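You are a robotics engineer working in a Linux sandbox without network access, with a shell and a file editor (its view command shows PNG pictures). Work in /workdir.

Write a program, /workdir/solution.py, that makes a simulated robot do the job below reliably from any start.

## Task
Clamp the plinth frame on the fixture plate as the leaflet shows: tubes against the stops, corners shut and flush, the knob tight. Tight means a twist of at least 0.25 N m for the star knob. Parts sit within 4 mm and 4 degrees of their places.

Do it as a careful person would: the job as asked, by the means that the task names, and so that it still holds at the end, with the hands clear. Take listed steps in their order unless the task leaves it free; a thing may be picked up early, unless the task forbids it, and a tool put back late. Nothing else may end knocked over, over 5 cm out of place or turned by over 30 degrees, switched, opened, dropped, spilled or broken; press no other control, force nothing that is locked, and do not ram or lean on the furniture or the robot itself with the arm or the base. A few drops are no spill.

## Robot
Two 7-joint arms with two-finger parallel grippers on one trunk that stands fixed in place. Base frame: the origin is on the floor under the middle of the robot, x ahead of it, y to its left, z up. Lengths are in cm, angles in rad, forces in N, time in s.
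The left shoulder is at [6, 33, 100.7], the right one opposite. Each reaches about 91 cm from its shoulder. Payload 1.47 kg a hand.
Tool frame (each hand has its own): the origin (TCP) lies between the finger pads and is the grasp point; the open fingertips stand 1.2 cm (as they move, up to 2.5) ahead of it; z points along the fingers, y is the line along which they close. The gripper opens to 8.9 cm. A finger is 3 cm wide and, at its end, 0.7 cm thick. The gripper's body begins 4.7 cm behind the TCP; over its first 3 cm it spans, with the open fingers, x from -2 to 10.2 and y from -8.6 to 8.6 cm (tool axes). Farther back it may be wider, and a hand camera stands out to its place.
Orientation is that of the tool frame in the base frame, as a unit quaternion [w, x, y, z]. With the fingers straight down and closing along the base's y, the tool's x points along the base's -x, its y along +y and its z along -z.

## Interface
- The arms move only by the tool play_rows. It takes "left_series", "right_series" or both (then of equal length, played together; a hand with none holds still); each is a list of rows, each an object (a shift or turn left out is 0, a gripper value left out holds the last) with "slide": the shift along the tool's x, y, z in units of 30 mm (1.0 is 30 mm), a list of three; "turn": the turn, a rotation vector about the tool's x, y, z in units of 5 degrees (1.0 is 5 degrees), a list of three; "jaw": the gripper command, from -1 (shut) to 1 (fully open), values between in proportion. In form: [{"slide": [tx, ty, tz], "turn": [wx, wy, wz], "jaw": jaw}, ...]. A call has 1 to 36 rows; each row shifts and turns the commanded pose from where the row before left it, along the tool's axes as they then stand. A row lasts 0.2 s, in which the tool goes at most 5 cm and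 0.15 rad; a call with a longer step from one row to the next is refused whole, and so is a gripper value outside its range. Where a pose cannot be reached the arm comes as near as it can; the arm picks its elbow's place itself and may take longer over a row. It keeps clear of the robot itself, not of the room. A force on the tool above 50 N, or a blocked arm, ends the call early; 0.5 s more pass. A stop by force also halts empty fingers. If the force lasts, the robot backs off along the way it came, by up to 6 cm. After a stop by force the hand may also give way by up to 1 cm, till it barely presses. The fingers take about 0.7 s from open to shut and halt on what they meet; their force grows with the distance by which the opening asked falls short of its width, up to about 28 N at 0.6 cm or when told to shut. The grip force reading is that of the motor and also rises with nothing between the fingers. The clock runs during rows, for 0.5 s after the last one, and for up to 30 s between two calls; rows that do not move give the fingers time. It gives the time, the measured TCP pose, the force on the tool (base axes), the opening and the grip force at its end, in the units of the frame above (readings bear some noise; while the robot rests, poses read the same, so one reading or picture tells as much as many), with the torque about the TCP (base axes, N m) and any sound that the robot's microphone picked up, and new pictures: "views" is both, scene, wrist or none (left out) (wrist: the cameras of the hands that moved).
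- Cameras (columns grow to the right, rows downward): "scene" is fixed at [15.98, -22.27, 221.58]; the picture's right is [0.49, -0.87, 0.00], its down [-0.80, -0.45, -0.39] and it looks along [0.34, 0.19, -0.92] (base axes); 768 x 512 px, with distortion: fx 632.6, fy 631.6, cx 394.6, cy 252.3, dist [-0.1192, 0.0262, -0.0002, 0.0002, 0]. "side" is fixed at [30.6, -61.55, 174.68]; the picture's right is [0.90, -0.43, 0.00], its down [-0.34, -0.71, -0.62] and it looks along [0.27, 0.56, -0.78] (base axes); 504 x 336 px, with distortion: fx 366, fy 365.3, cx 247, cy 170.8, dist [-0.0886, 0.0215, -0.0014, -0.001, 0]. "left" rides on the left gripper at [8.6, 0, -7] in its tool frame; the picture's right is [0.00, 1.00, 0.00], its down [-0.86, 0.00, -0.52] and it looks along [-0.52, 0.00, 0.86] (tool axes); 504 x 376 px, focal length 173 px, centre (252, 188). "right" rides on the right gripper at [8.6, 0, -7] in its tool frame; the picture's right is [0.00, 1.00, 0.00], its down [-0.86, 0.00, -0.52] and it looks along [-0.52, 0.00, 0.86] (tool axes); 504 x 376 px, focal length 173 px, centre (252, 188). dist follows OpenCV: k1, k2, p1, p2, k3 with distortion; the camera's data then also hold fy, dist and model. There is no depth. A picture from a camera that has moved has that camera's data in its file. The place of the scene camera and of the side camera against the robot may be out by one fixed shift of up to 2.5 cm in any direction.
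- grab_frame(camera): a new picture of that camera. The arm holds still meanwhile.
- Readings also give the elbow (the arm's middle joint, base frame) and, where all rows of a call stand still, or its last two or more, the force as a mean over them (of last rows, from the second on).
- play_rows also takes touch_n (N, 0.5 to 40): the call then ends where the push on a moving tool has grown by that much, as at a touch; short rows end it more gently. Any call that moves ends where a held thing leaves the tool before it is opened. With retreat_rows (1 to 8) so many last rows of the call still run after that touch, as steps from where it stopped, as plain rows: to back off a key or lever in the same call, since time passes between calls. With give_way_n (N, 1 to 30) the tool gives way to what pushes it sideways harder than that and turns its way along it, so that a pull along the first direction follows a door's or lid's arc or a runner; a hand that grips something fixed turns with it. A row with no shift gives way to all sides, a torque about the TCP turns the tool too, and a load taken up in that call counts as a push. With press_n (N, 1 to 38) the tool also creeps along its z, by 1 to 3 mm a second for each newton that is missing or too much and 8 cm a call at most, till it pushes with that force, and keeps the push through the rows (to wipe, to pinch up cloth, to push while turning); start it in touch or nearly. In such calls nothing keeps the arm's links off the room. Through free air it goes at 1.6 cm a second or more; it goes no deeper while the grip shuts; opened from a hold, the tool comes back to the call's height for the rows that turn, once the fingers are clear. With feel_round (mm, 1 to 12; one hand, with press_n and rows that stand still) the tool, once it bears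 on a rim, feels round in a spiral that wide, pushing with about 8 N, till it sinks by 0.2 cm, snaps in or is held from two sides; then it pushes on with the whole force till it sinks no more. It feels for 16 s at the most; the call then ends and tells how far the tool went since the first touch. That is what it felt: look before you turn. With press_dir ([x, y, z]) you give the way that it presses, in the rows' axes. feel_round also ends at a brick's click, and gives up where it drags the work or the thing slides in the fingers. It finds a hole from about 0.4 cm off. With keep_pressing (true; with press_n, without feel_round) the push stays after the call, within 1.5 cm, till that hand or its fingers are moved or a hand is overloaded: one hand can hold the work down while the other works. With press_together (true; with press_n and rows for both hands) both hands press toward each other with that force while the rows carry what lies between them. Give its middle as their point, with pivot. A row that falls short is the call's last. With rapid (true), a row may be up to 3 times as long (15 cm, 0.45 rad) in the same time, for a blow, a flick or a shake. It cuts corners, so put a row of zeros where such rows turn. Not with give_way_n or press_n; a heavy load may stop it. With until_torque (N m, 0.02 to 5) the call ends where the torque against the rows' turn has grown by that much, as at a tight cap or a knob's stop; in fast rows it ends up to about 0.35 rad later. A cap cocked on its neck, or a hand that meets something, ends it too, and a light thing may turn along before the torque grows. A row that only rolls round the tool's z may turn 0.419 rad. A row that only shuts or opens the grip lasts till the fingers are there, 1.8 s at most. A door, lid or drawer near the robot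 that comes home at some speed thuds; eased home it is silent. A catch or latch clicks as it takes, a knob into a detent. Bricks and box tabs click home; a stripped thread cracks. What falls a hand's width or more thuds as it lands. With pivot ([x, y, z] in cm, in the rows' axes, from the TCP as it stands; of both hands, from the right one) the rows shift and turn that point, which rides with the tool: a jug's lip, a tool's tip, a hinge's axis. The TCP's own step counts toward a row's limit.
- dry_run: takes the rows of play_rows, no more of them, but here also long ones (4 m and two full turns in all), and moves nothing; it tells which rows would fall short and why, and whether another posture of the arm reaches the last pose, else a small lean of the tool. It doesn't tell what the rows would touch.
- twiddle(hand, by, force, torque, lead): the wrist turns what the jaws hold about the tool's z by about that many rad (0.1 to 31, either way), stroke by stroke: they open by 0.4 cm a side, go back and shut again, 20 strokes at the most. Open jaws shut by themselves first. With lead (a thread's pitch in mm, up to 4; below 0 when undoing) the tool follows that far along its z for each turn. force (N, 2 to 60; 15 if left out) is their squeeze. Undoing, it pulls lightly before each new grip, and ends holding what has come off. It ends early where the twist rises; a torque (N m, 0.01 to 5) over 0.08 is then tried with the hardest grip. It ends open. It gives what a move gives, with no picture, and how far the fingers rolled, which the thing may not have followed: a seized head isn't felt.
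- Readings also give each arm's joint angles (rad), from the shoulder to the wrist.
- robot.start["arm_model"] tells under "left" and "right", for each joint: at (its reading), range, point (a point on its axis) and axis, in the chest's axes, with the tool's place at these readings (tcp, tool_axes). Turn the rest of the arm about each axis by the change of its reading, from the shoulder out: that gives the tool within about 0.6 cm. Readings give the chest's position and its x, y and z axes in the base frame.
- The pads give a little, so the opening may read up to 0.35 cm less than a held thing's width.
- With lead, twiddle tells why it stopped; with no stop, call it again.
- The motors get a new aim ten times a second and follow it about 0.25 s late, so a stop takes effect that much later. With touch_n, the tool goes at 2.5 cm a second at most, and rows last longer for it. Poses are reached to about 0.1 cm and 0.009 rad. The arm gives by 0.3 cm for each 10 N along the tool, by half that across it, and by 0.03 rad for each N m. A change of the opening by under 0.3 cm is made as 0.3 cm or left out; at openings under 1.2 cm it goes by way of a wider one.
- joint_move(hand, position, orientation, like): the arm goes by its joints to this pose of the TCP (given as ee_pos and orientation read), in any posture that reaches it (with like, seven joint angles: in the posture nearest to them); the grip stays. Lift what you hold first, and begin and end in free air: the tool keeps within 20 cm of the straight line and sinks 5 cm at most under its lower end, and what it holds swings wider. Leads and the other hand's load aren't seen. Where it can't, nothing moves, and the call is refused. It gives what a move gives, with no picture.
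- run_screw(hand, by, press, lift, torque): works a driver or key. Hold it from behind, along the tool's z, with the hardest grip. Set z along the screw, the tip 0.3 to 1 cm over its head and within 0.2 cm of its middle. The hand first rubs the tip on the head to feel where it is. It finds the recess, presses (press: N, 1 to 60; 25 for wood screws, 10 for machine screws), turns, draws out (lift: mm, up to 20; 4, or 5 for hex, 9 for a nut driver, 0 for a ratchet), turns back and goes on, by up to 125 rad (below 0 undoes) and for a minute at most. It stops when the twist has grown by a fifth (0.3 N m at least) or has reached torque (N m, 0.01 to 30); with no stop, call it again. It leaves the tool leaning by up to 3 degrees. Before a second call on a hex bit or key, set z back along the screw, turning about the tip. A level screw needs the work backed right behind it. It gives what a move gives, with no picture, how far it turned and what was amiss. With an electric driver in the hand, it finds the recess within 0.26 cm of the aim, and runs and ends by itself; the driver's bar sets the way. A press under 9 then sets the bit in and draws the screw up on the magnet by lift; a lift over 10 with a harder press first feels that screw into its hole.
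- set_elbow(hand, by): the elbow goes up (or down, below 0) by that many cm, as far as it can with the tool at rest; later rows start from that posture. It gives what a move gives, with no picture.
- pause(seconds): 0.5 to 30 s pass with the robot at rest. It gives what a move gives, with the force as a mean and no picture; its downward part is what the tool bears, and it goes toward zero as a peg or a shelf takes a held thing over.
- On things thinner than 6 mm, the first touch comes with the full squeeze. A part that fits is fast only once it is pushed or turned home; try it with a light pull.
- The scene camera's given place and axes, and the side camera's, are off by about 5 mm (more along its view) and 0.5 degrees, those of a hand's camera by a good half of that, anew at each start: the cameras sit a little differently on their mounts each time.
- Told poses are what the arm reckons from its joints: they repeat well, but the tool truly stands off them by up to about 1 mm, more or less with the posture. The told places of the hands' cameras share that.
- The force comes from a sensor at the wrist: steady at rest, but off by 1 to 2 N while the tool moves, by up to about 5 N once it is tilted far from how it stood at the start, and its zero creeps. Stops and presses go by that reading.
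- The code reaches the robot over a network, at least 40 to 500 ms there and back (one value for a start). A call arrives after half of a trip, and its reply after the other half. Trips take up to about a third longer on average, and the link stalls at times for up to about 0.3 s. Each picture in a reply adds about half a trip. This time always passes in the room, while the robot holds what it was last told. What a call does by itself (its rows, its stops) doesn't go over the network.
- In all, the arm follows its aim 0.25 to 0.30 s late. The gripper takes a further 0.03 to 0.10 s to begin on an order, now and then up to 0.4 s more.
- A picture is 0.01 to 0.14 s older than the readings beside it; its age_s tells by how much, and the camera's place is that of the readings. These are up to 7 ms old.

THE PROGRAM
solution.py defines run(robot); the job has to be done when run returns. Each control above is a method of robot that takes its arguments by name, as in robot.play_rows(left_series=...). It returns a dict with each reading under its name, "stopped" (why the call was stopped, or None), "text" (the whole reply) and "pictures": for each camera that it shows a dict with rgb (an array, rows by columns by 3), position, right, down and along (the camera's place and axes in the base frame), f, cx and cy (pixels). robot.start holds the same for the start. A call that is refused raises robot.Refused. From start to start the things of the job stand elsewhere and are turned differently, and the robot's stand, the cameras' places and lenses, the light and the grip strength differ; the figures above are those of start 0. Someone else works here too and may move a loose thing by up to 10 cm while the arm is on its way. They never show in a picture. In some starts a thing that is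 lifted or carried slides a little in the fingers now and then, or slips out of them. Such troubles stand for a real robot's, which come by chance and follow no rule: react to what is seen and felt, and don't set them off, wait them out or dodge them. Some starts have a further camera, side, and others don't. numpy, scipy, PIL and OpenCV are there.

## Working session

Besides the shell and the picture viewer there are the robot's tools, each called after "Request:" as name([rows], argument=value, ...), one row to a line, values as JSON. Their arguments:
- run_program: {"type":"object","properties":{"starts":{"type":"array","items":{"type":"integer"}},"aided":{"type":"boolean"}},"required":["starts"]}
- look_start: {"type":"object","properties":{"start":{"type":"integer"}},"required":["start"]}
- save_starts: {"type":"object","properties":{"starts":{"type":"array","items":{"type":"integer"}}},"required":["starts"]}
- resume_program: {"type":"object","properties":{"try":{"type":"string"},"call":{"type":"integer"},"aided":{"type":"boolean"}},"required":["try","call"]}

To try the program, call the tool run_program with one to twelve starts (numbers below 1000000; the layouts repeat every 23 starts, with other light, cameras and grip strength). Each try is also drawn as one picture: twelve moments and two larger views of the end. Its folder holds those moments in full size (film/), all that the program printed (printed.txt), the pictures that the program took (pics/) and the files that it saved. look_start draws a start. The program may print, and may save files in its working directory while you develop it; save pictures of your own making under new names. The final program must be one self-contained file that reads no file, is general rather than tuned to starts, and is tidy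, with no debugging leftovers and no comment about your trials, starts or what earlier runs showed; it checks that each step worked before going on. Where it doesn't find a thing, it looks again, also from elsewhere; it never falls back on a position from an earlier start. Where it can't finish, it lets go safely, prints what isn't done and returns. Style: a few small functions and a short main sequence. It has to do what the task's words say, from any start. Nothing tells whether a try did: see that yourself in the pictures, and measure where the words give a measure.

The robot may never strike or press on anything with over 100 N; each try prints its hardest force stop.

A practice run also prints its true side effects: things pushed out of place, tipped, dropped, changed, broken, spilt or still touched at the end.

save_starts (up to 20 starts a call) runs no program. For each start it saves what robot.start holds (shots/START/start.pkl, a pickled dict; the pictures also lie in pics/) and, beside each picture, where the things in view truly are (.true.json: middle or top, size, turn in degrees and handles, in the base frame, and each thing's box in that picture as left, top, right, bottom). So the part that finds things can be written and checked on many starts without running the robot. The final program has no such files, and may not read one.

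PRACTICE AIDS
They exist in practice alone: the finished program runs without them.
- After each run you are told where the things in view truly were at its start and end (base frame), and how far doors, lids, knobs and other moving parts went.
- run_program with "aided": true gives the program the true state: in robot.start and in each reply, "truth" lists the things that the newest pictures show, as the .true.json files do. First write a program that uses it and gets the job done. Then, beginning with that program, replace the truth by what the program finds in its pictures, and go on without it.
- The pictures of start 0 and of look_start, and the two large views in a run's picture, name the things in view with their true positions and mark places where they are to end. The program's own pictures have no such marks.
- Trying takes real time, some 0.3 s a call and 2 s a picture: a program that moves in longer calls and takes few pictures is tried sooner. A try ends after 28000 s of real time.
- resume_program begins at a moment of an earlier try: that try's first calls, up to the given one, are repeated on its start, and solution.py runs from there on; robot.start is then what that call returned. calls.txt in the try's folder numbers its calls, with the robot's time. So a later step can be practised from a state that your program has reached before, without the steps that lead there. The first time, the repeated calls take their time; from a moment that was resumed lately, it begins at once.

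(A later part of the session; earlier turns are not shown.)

View /workdir/v/scenes0.png

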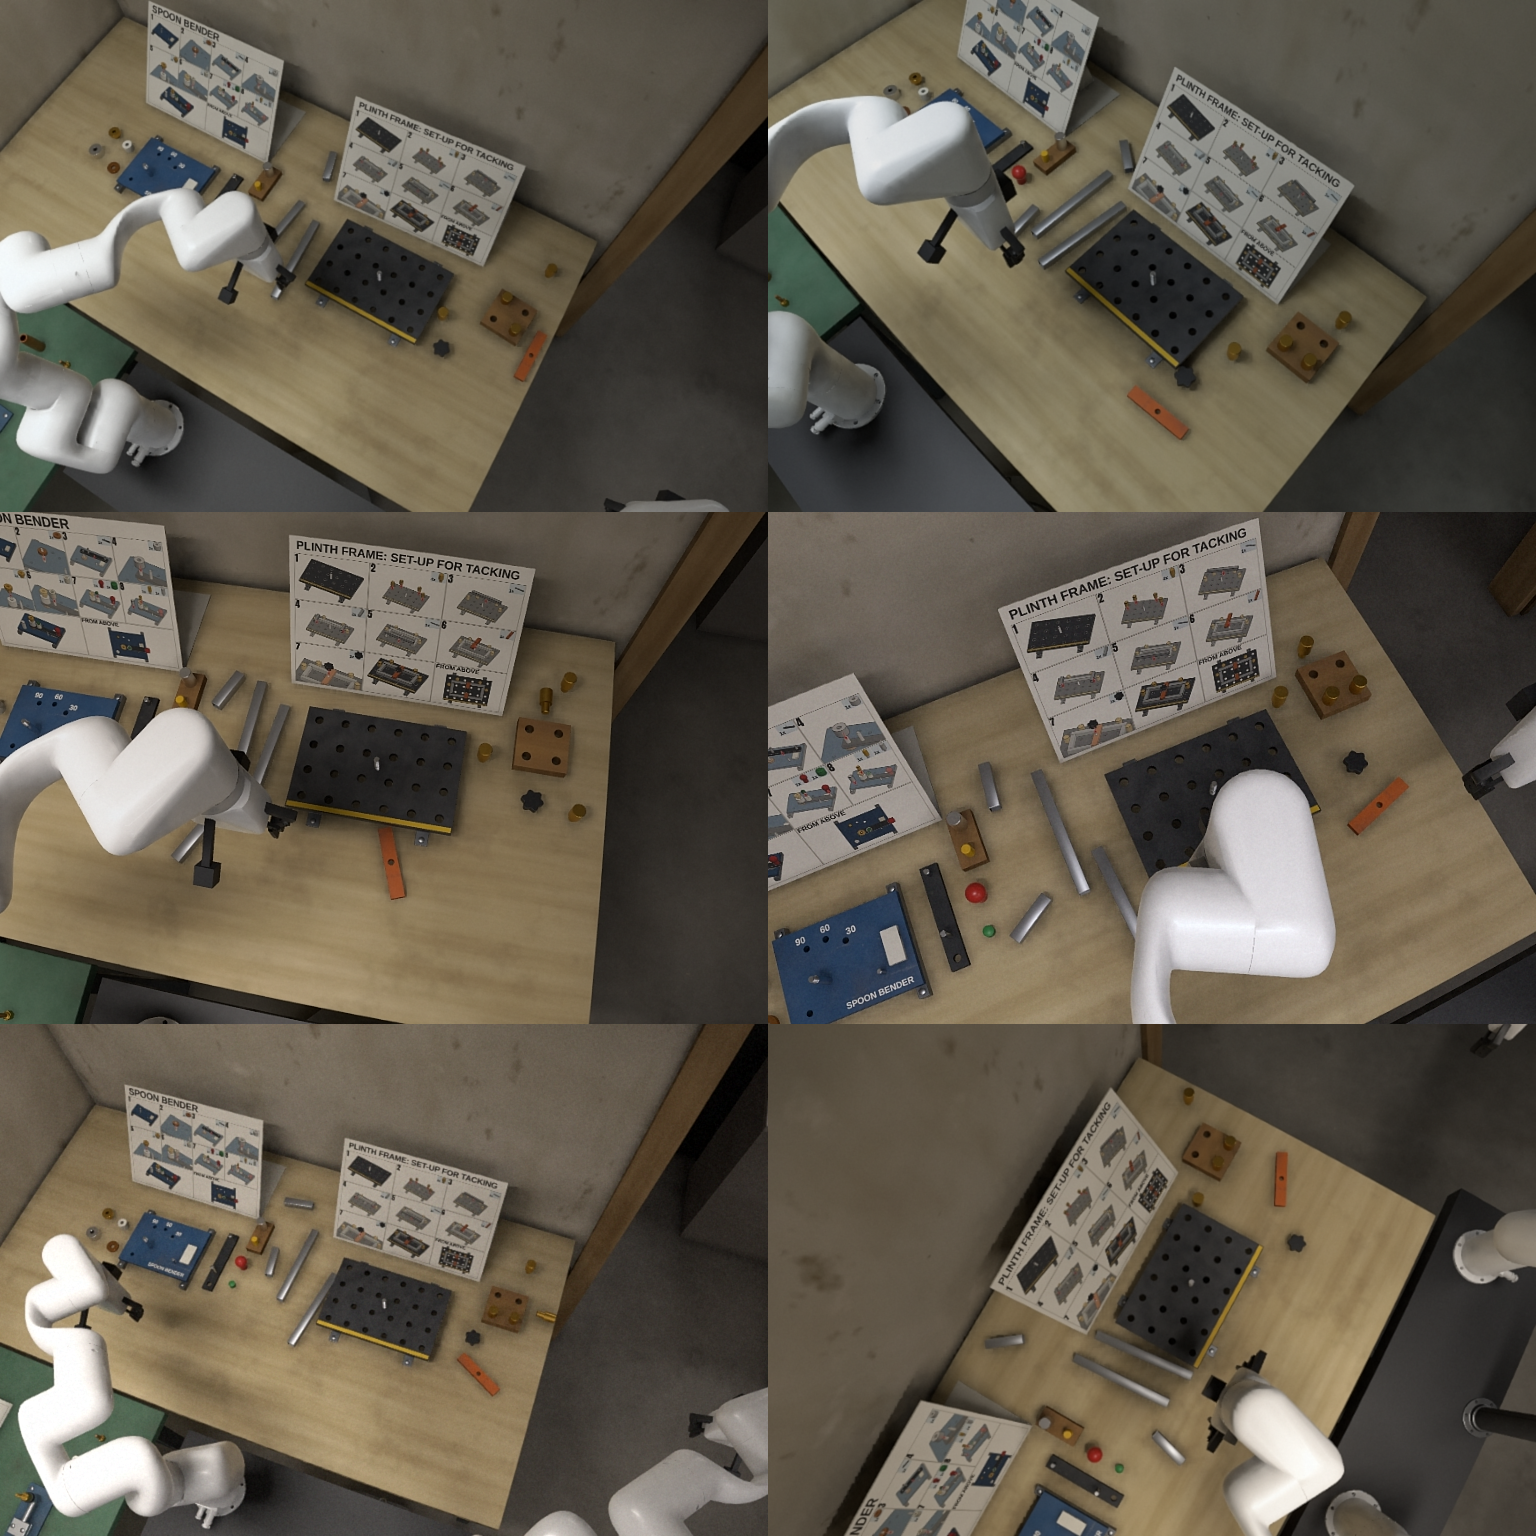

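View /workdir/v/leaf0.png

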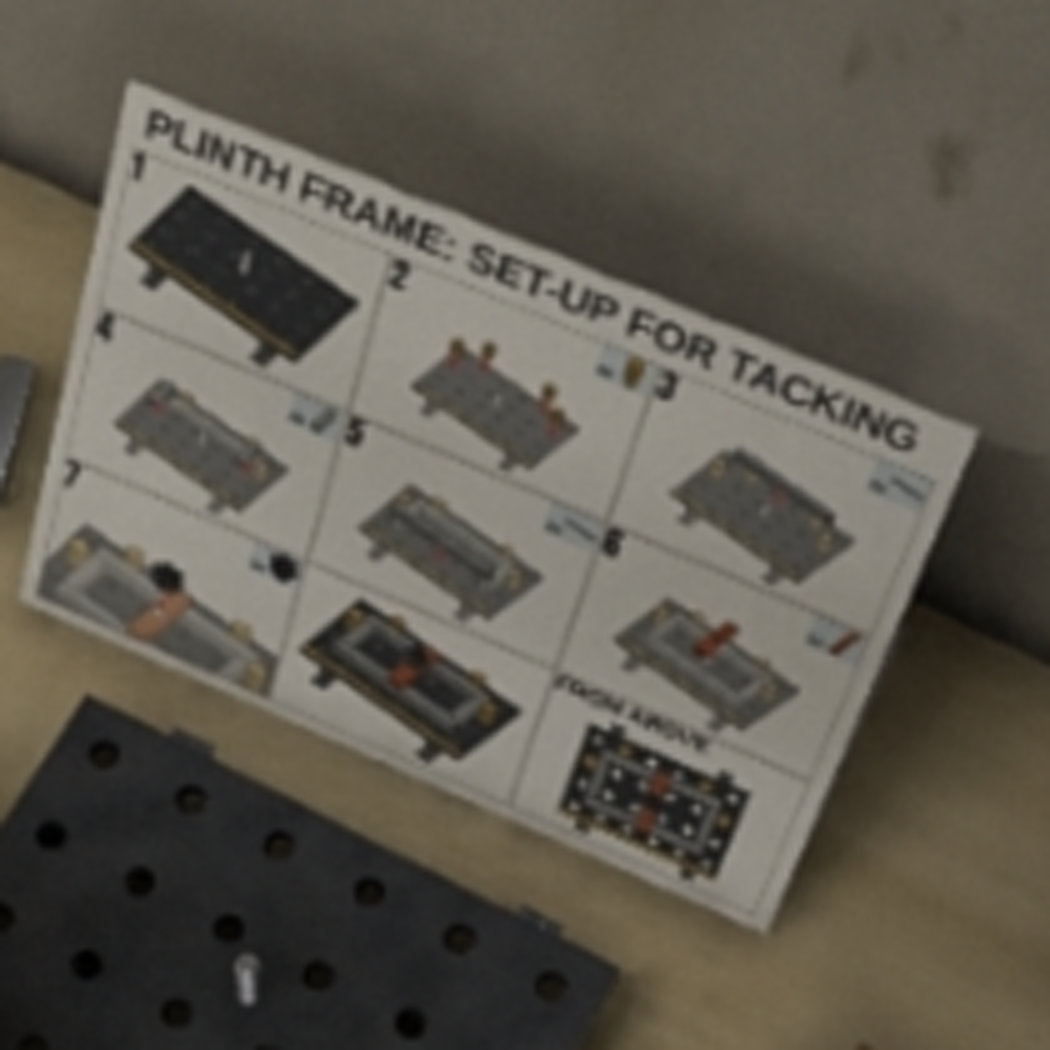

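View /workdir/v/scenes1.png

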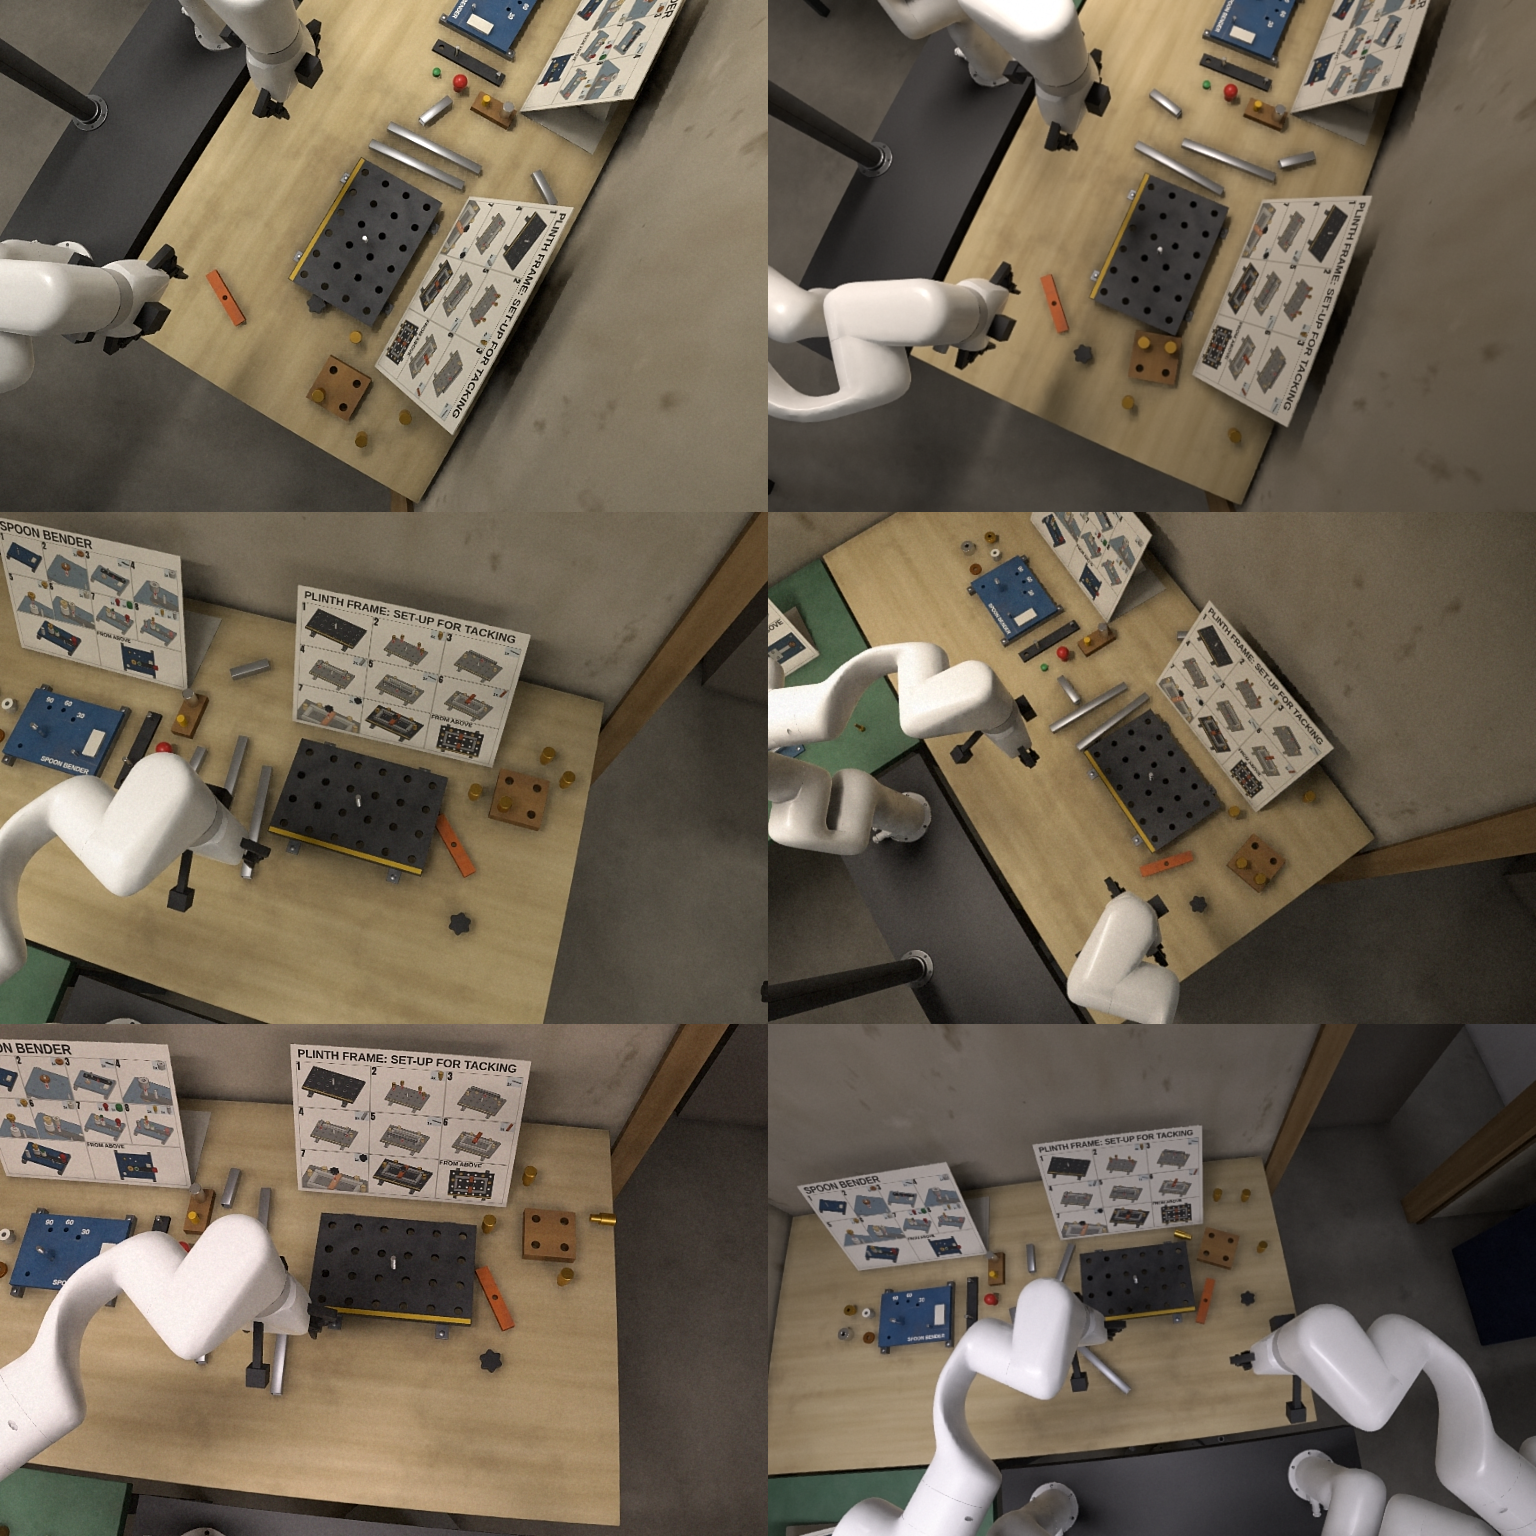

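View /workdir/v/scenes2.png

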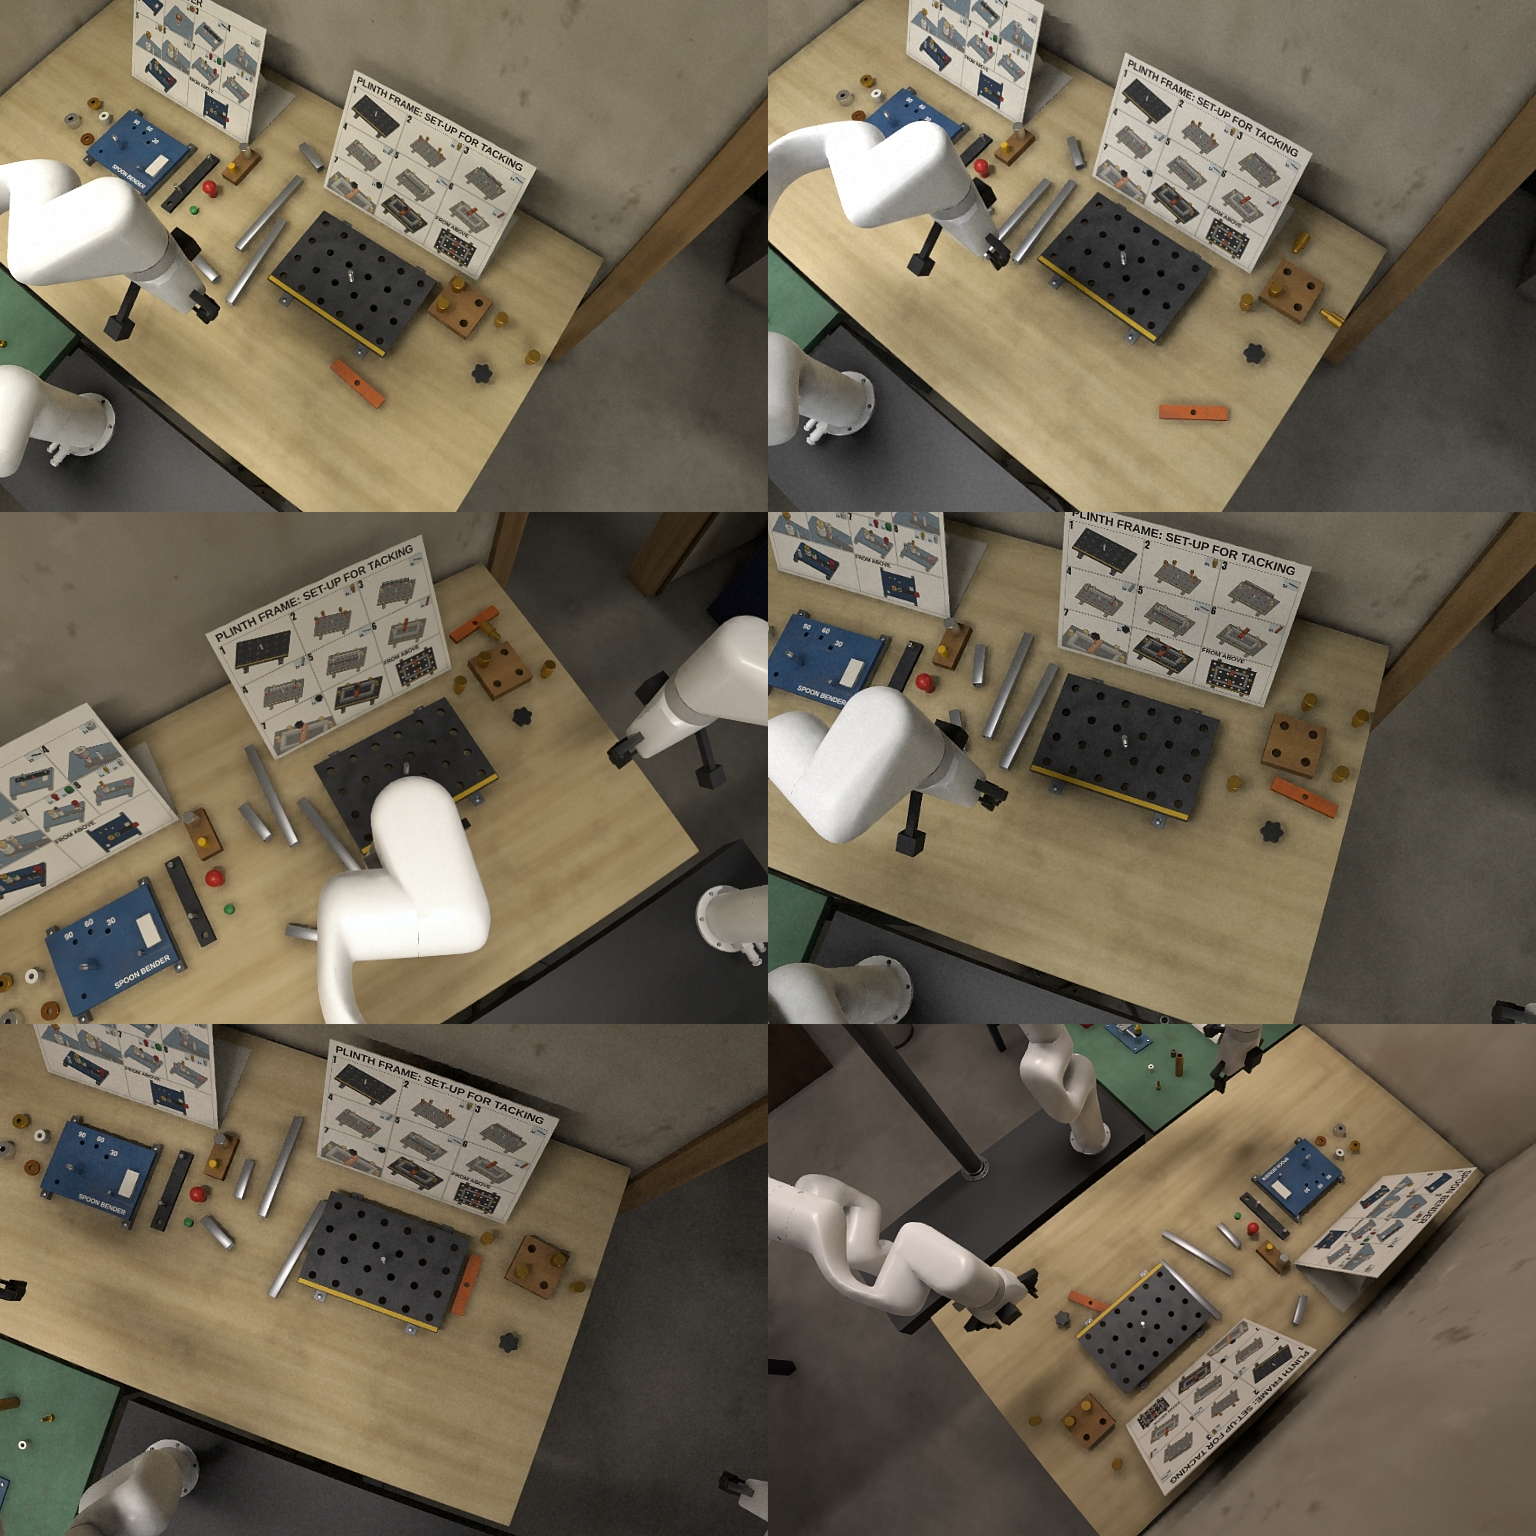

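View /workdir/v/scenes3.png

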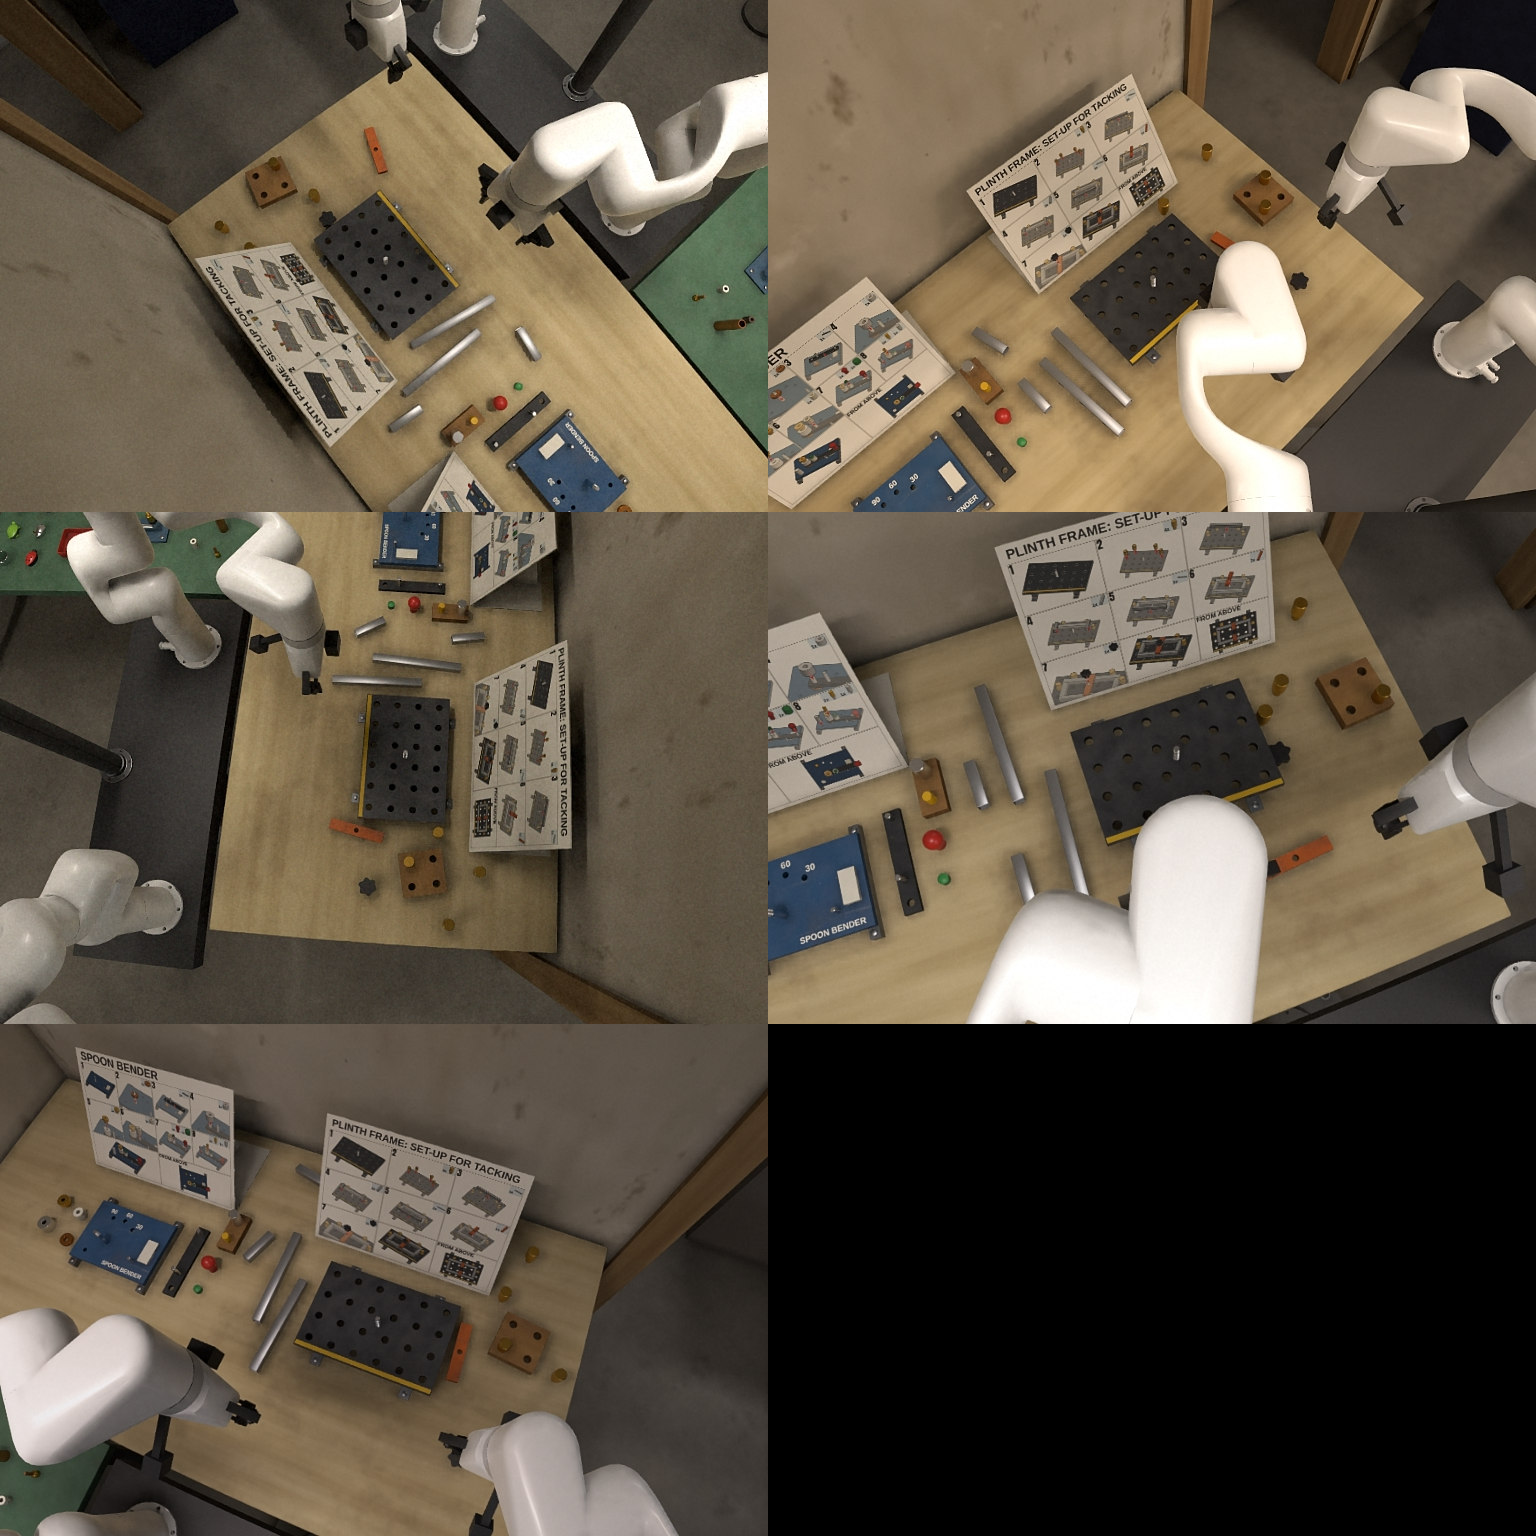

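```bash
cd /workdir && cat > lib0.py <<'E'
import numpy as np, pickle, cv2
from scipy.spatial.transform import Rotation as Rot
DOWN=np.diag([-1.,1.,-1.])
def rz(a): return Rot.from_euler('z',a,degrees=True).as_matrix()
def ry(a): return Rot.from_euler('y',a,degrees=True).as_matrix()
def rx(a): return Rot.from_euler('x',a,degrees=True).as_matrix()
class Arm:
    def __init__(s,robot,name):
        s.r=robot; s.n=name; s.take(robot.start); s.p=s.mp.copy(); s.R=s.mR.copy()
    def take(s,rep):
        s.rep=rep
        if s.n+'_ee_pos' in rep:
            s.mp=np.array(rep[s.n+'_ee_pos']); q=rep[s.n+'_orientation']
            s.mR=Rot.from_quat([q[1],q[2],q[3],q[0]]).as_matrix()
    def rows(s,p,R,step=3.0,astep=0.12,jaw=None):
        p=np.array(p,float); rv=Rot.from_matrix(s.R.T@R).as_rotvec()
        n=int(max(1,np.ceil(np.linalg.norm(p-s.p)/step),np.ceil(np.linalg.norm(rv)/astep)))
        rows=[];Rc=s.R.copy()
        for i in range(n):
            r={'slide':(Rc.T@(p-s.p)/n/3).tolist(),'turn':(np.degrees(rv/n)/5).tolist()}
            if jaw is not None: r['jaw']=jaw
            rows.append(r); Rc=Rc@Rot.from_rotvec(rv/n).as_matrix()
        return rows
    def go(s,p,R=None,step=3.0,jaw=None,**kw):
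        R=s.R if R is None else R
        rows=s.rows(p,R,step,jaw=jaw)
        for i in range(0,len(rows),36):
            rep=s.r.play_rows(**{s.n+'_series':rows[i:i+36]},**kw); s.take(rep)
        s.p=np.array(p,float); s.R=R
        err=np.linalg.norm(s.mp-s.p)
        if rep['stopped'] or err>0.3:
            print('go',s.n,p,'stopped',rep['stopped'],'at',s.mp); s.p=s.mp.copy(); s.R=s.mR.copy()
        return rep
    def snap(s,name):
        rep=s.r.grab_frame(camera=s.n); pic=rep['pictures'][s.n]
        pickle.dump((pic,rep.get('truth'),s.mp,s.mR),open(name+'.pkl','wb'))
        cv2.imwrite(name+'.png',pic['rgb'][...,::-1]); return pic
def look_pose(cam,target,yaw=0):
    """tool pose that puts the camera at cam looking at target"""
    a=np.array(target,float)-cam; a/=np.linalg.norm(a)
    right=rz(yaw)@np.array([0,1.,0]); right-=a*(a@right); right/=np.linalg.norm(right)
    down=np.cross(a,right)
    C=np.array([[0,1,0],[-0.856,0,-0.517],[-0.517,0,0.856]]).T
    R=np.array([right,down,a]).T@C.T
    R=Rot.from_matrix(R).as_matrix()
    return np.array(cam)-R@np.array([8.6,0,-7]),R
E
cat > ex1.py <<'E'
def run(robot):
    print({k:v for k,v in robot.start.items() if k not in('pictures','arm_model','text')})
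    L=Arm(robot,'left'); Rr=Arm(robot,'right')
    rep=L.go([55,6,95],DOWN); print(rep['text']); L.snap('a0')
    L.go([62,6,88],DOWN); L.snap('a1')
    for i,(y,z) in enumerate([(6,92),(-5,88),(17,88),(-5,97),(17,97),(6,97)]):
        p,R=look_pose(np.array([64+(z-88)*0.5,y,z+8.]),[85+(z-88)*0.5,y,z-6])
        print(p); L.go(p,R); L.snap(f'b{i}')
    L.go([50,30,100],DOWN)
    L.go([58,32,84],DOWN); L.snap('c0')
    L.go([50,40,100],DOWN)
    Rr.go([55,-25,100],DOWN); Rr.snap('d0')
    Rr.go([62,-20,86],DOWN); Rr.snap('d1')
    Rr.go([52,-15,83],DOWN); Rr.snap('d2')
    Rr.go([60,-32,84],DOWN); Rr.snap('d3')
    Rr.go([55,-25,100],DOWN)
E
cat lib0.py ex1.py > solution.py
```

```text
(no output)
```

Request:
run_program(starts=[0], aided=true)

```text
start 0: the program ran to its end; ended at 42 s after 29 calls; force stops 0; side effects: none; picture: runs/003_start0/film.png
truly, at the start (base frame, cm): locating stop middle [61.4, -11.2, 76.5], turned 46.0 degrees; locating stop middle [72.0, -22.8, 76.9], turned -95.0 degrees; locating stop middle [65.9, -27.9, 76.9], turned -95.0 degrees; locating stop middle [84.1, -29.3, 76.5], turned 5.0 degrees; long tube middle [56.8, 27.3, 75.0], turned 5.0 degrees; short tube middle [57.0, 40.8, 75.0], turned -171.0 degrees; short tube middle [83.6, 33.7, 75.0], turned -162.0 degrees; long tube middle [59.7, 35.3, 75.0], turned -5.0 degrees; clamp bar middle [63.1, -34.0, 74.6], turned 88.0 degrees; star knob middle [54.1, -14.8, 75.3], turned 35.0 degrees; push cap middle [55.5, 47.5, 74.8], turned -90.0 degrees; ball handle middle [61.5, 47.0, 76.5], turned -90.0 degrees; angle stop middle [68.5, 46.0, 76.5], turned -90.0 degrees; bending lever middle [60.7, 53.5, 76.2], turned 0.0 degrees; tall stop middle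 [73.5, 46.0, 77.3], turned -90.0 degrees; short stop rack middle [71.0, 46.0, 75.0], turned -90.0 degrees
truly, at the end (base frame, cm): locating stop middle [61.4, -11.2, 76.5], turned 46.0 degrees; locating stop middle [72.0, -22.8, 76.9], turned -95.0 degrees; locating stop middle [65.9, -27.9, 76.9], turned -95.0 degrees; locating stop middle [84.1, -29.3, 76.5], turned 5.0 degrees; long tube middle [56.8, 27.3, 75.0], turned 5.0 degrees; short tube middle [57.0, 40.8, 75.0], turned -171.0 degrees; short tube middle [83.6, 33.7, 75.0], turned -162.0 degrees; long tube middle [59.7, 35.3, 75.0], turned -5.0 degrees; clamp bar middle [63.1, -34.0, 74.6], turned 88.0 degrees; star knob middle [54.1, -14.8, 75.3], turned 35.0 degrees; ball handle middle [61.5, 47.0, 76.5], turned -90.0 degrees; push cap middle [55.5, 47.5, 74.8], turned -90.0 degrees; square stop rack middle [69.0, -25.3, 75.2], turned -95.0 degrees; angle stop middle [68.5, 46.0, 76.5], turned -90.0 degrees; bending lever middle [60.7, 53.5, 76.2], turned 0.0 degrees; tall stop middle [73.5, 46.0, 77.3], turned -90.0 degrees
0, 40.8, 75.0], 'size': [8.3, 2.0, 2.0], 'yaw': -171.0, 'tilt': 0, 'foot_top_z': [74.0, 76.0]}, {'name': 'short tube', 'centre': [83.6, 33.7, 75.0], 'size': [8.3, 2.0, 2.0], 'yaw': -162.0, 'tilt': 0, 'foot_top_z': [74.0, 76.0]}, {'name': 'long tube', 'centre': [59.7, 35.3, 75.0], 'size': [22.4, 2.0, 2.0], 'yaw': -5.0, 'tilt': 0, 'foot_top_z': [74.0, 76.0]}, {'name': 'clamp bar', 'centre': [63.1, -34.0, 74.6], 'size': [2.5, 12.8, 1.2], 'yaw': 88.0, 'tilt': 0, 'foot_top_z': [74.0, 75.2]}, {'name': 'star knob', 'centre': [54.1, -14.8, 75.3], 'size': [4.2, 3.8, 2.7], 'yaw': 35.0, 'tilt': 0, 'foot_top_z': [74.0, 76.7]}, {'name': 'push cap', 'centre': [55.5, 47.5, 74.8], 'size': [1.8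, 1.8, 1.6], 'yaw': -90.0, 'tilt': 0, 'foot_top_z': [74.0, 75.6]}, {'name': 'ball handle', 'centre': [61.5, 47.0, 76.5], 'size': [3.3, 3.3, 5.0], 'yaw': -90.0, 'tilt': 0, 'foot_top_z': [74.0, 79.0]}, {'name': 'angle stop', 'centre': [68.5, 46.0, 76.5], 'size': [1.6, 1.6, 4.2], 'yaw': -90.0, 'tilt': 0, 'foot_top_z': [74.4, 78.6]}, {'name': 'bending lever', 'centre': [60.7, 53.5, 76.2], 'size': [17.7, 3.0, 4.4], 'yaw': 0.0, 'tilt': 0, 'foot_top_z': [74.0, 78.4]}, {'name': 'tall stop', 'centre': [73.5, 46.0, 77.3], 'size': [2.4, 2.4, 5.8], 'yaw': -90.0, 'tilt': 0, 'foot_top_z': [74.4, 80.2]}, {'name': 'short stop rack', 'centre': [71.0, 46.0, 75.0], 'size': [4.4, 9.4, 2.0], 'yaw': -90.0, 'tilt': 0, 'foot_top_z': [74.0, 76.0]}]}
time_s: 2.8
left_ee_pos: [54.94, 6.08, 95.02]
left_orientation: [-0.001, 0.0, 1.0, 0.0]
left_force: [0.1, 0.1, 0.0]
left_moment: [-0.02, 0.01, -0.01]
left_grip_width: 8.87
left_finger_force: 0.1
left_joint angles: [1.288, 0.48, -0.96, 1.676, 0.417, 1.208, -2.913]
left_elbow: [14.71, 18.69, 125.28]
right_ee_pos: [34.84, -60.78, 105.5]
right_orientation: [0.0, 0.0, 1.0, -0.001]
right_force: [0.2, -0.1, 0.3]
right_moment: [0.02, 0.04, 0.0]
right_grip_width: 8.87
right_finger_force: 0.1
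right_joint angles: [-0.929, -0.271, 0.141, 2.065, 0.038, 1.344, 2.34]
right_elbow: [4.9, -30.32, 130.3]
left joints allow a turn about the tool's z of: [0.175, -6.283]
chest position: [0.0, 0.01, 100.69]
chest axes: [[1.0, 0.0, 0.0], [0.0, 1.0, 0.0], [0.0, 0.0, 1.0]]
[76.76099383  6.         97.32399329]
[74.76099383 -5.         93.32399329]
[74.76099383 17.         93.32399329]
[ 79.26099383  -5.         102.32399329]
go left [ 79.26099383  -5.         102.32399329] stopped None at [77.87  0.98 99.69]
[ 79.26099383  17.         102.32399329]
[ 79.26099383   6.         102.32399329]
```

```bash
cd /workdir && ls runs/003_start0 runs/003_start0/*/ | head -100; cat runs/003_start0/calls.txt | head -20
```

```text
runs/003_start0:
a0.pkl
a0.png
a1.pkl
a1.png
b0.pkl
b0.png
b1.pkl
b1.png
b2.pkl
b2.png
b3.pkl
b3.png
b4.pkl
b4.png
b5.pkl
b5.png
c0.pkl
c0.png
calls.txt
d0.pkl
d0.png
d1.pkl
d1.png
d2.pkl
d2.png
d3.pkl
d3.png
film
film.png
pics
printed.txt
solution.py

runs/003_start0/film/:
00_0s.png
01_5s.png
02_5s.png
03_12s.png
04_18s.png
05_18s.png
06_25s.png
07_25s.png
08_32s.png
09_39s.png
10_39s.png
11_42s.png

runs/003_start0/pics/:
000_left.json
000_left.png
000_right.json
000_right.png
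000_scene.json
000_scene.png
000_side.json
000_side.png
002_left.json
002_left.png
005_left.json
005_left.png
007_left.json
007_left.png
009_left.json
009_left.png
012_left.json
012_left.png
014_left.json
014_left.png
016_left.json
016_left.png
019_left.json
019_left.png
023_left.json
023_left.png
027_right.json
027_right.png
029_right.json
029_right.png
031_right.json
031_right.png
034_right.json
034_right.png
1 2.8 s play_rows
2 2.9 s grab_frame
3 5.2 s play_rows
4 5.3 s grab_frame
5 7.2 s play_rows
6 7.3 s grab_frame
7 9.0 s play_rows
8 9.1 s grab_frame
9 12.2 s play_rows
10 12.3 s grab_frame
11 14.5 s play_rows
12 14.6 s grab_frame
13 16.8 s play_rows
14 16.9 s grab_frame
15 18.4 s play_rows
16 18.5 s grab_frame
17 22.0 s play_rows
18 25.1 s play_rows
19 25.2 s grab_frame
20 28.0 s play_rows
```

View /workdir/runs/003_start0/film.png

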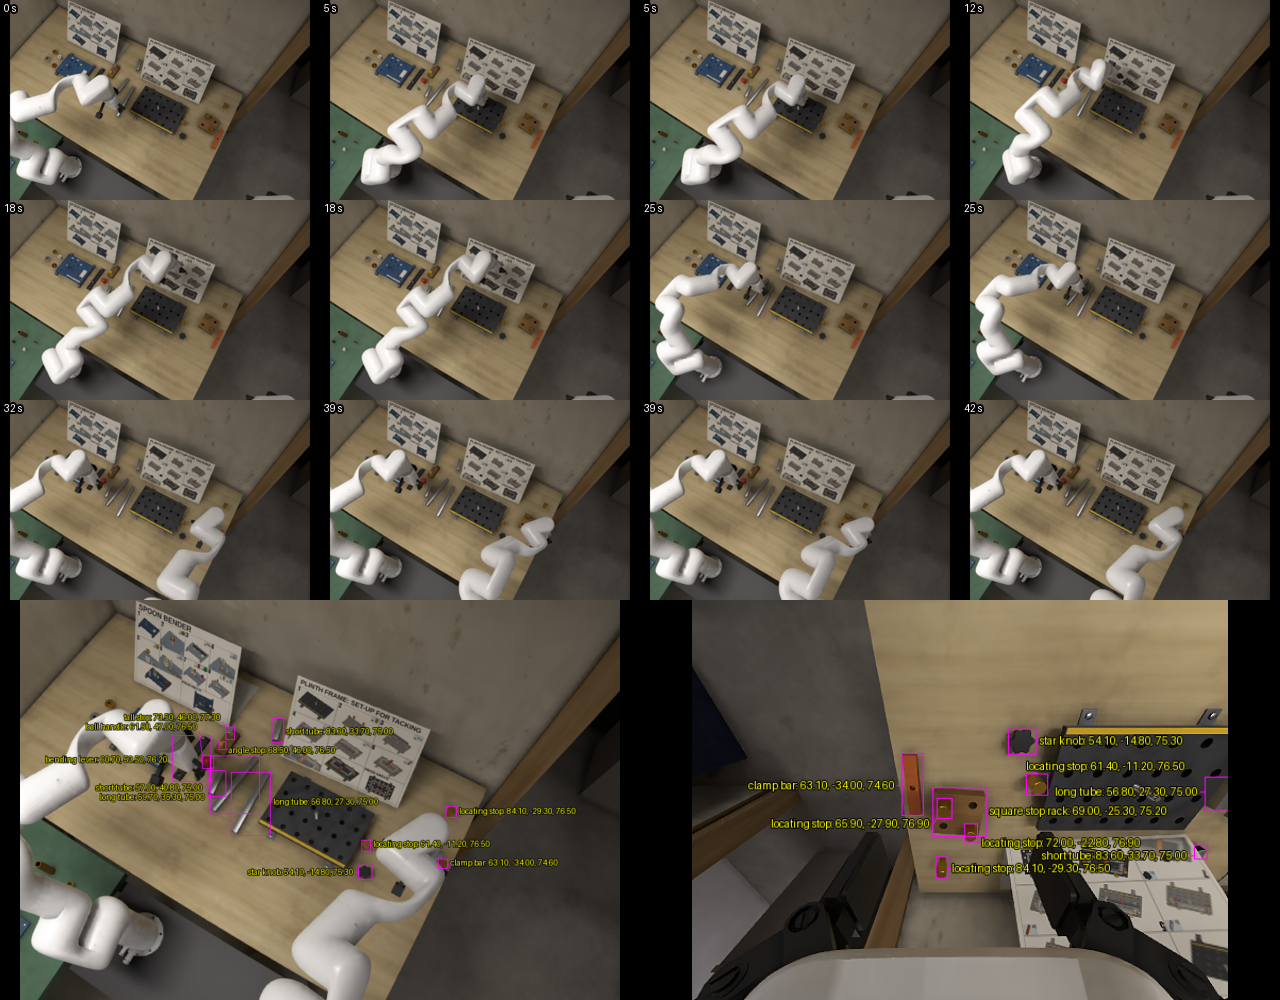

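```bash
cd /workdir && cat > mont.py <<'E'
import sys,cv2,numpy as np
# mont.py out cols scale files...
out,cols,sc=sys.argv[1],int(sys.argv[2]),float(sys.argv[3]); fs=sys.argv[4:]
ims=[]
for f in fs:
    im=cv2.imread(f); im=cv2.resize(im,None,fx=sc,fy=sc,interpolation=cv2.INTER_CUBIC if sc>1 else cv2.INTER_AREA)
    cv2.putText(im,f.split('/')[-1][:-4] if 'runs' not in f else f.split('/')[1][:12]+'/'+f.split('/')[-1][:-4],(3,12),0,0.4,(0,255,255),1); ims.append(im)
H=max(i.shape[0] for i in ims);W=max(i.shape[1] for i in ims)
ims=[cv2.copyMakeBorder(i,0,H-i.shape[0],0,W-i.shape[1],0) for i in ims]
while len(ims)%cols: ims.append(ims[0]*0)
cv2.imwrite(out,np.vstack([np.hstack(ims[i:i+cols]) for i in range(0,len(ims),cols)]))
E
R=runs/003_start0; python3 mont.py v/m.png 2 1.5 $R/b[0-5].png; python3 mont.py v/m2.png 2 1.5 $R/a[01].png $R/c0.png $R/d[123].png
```

```text
(no output)
```

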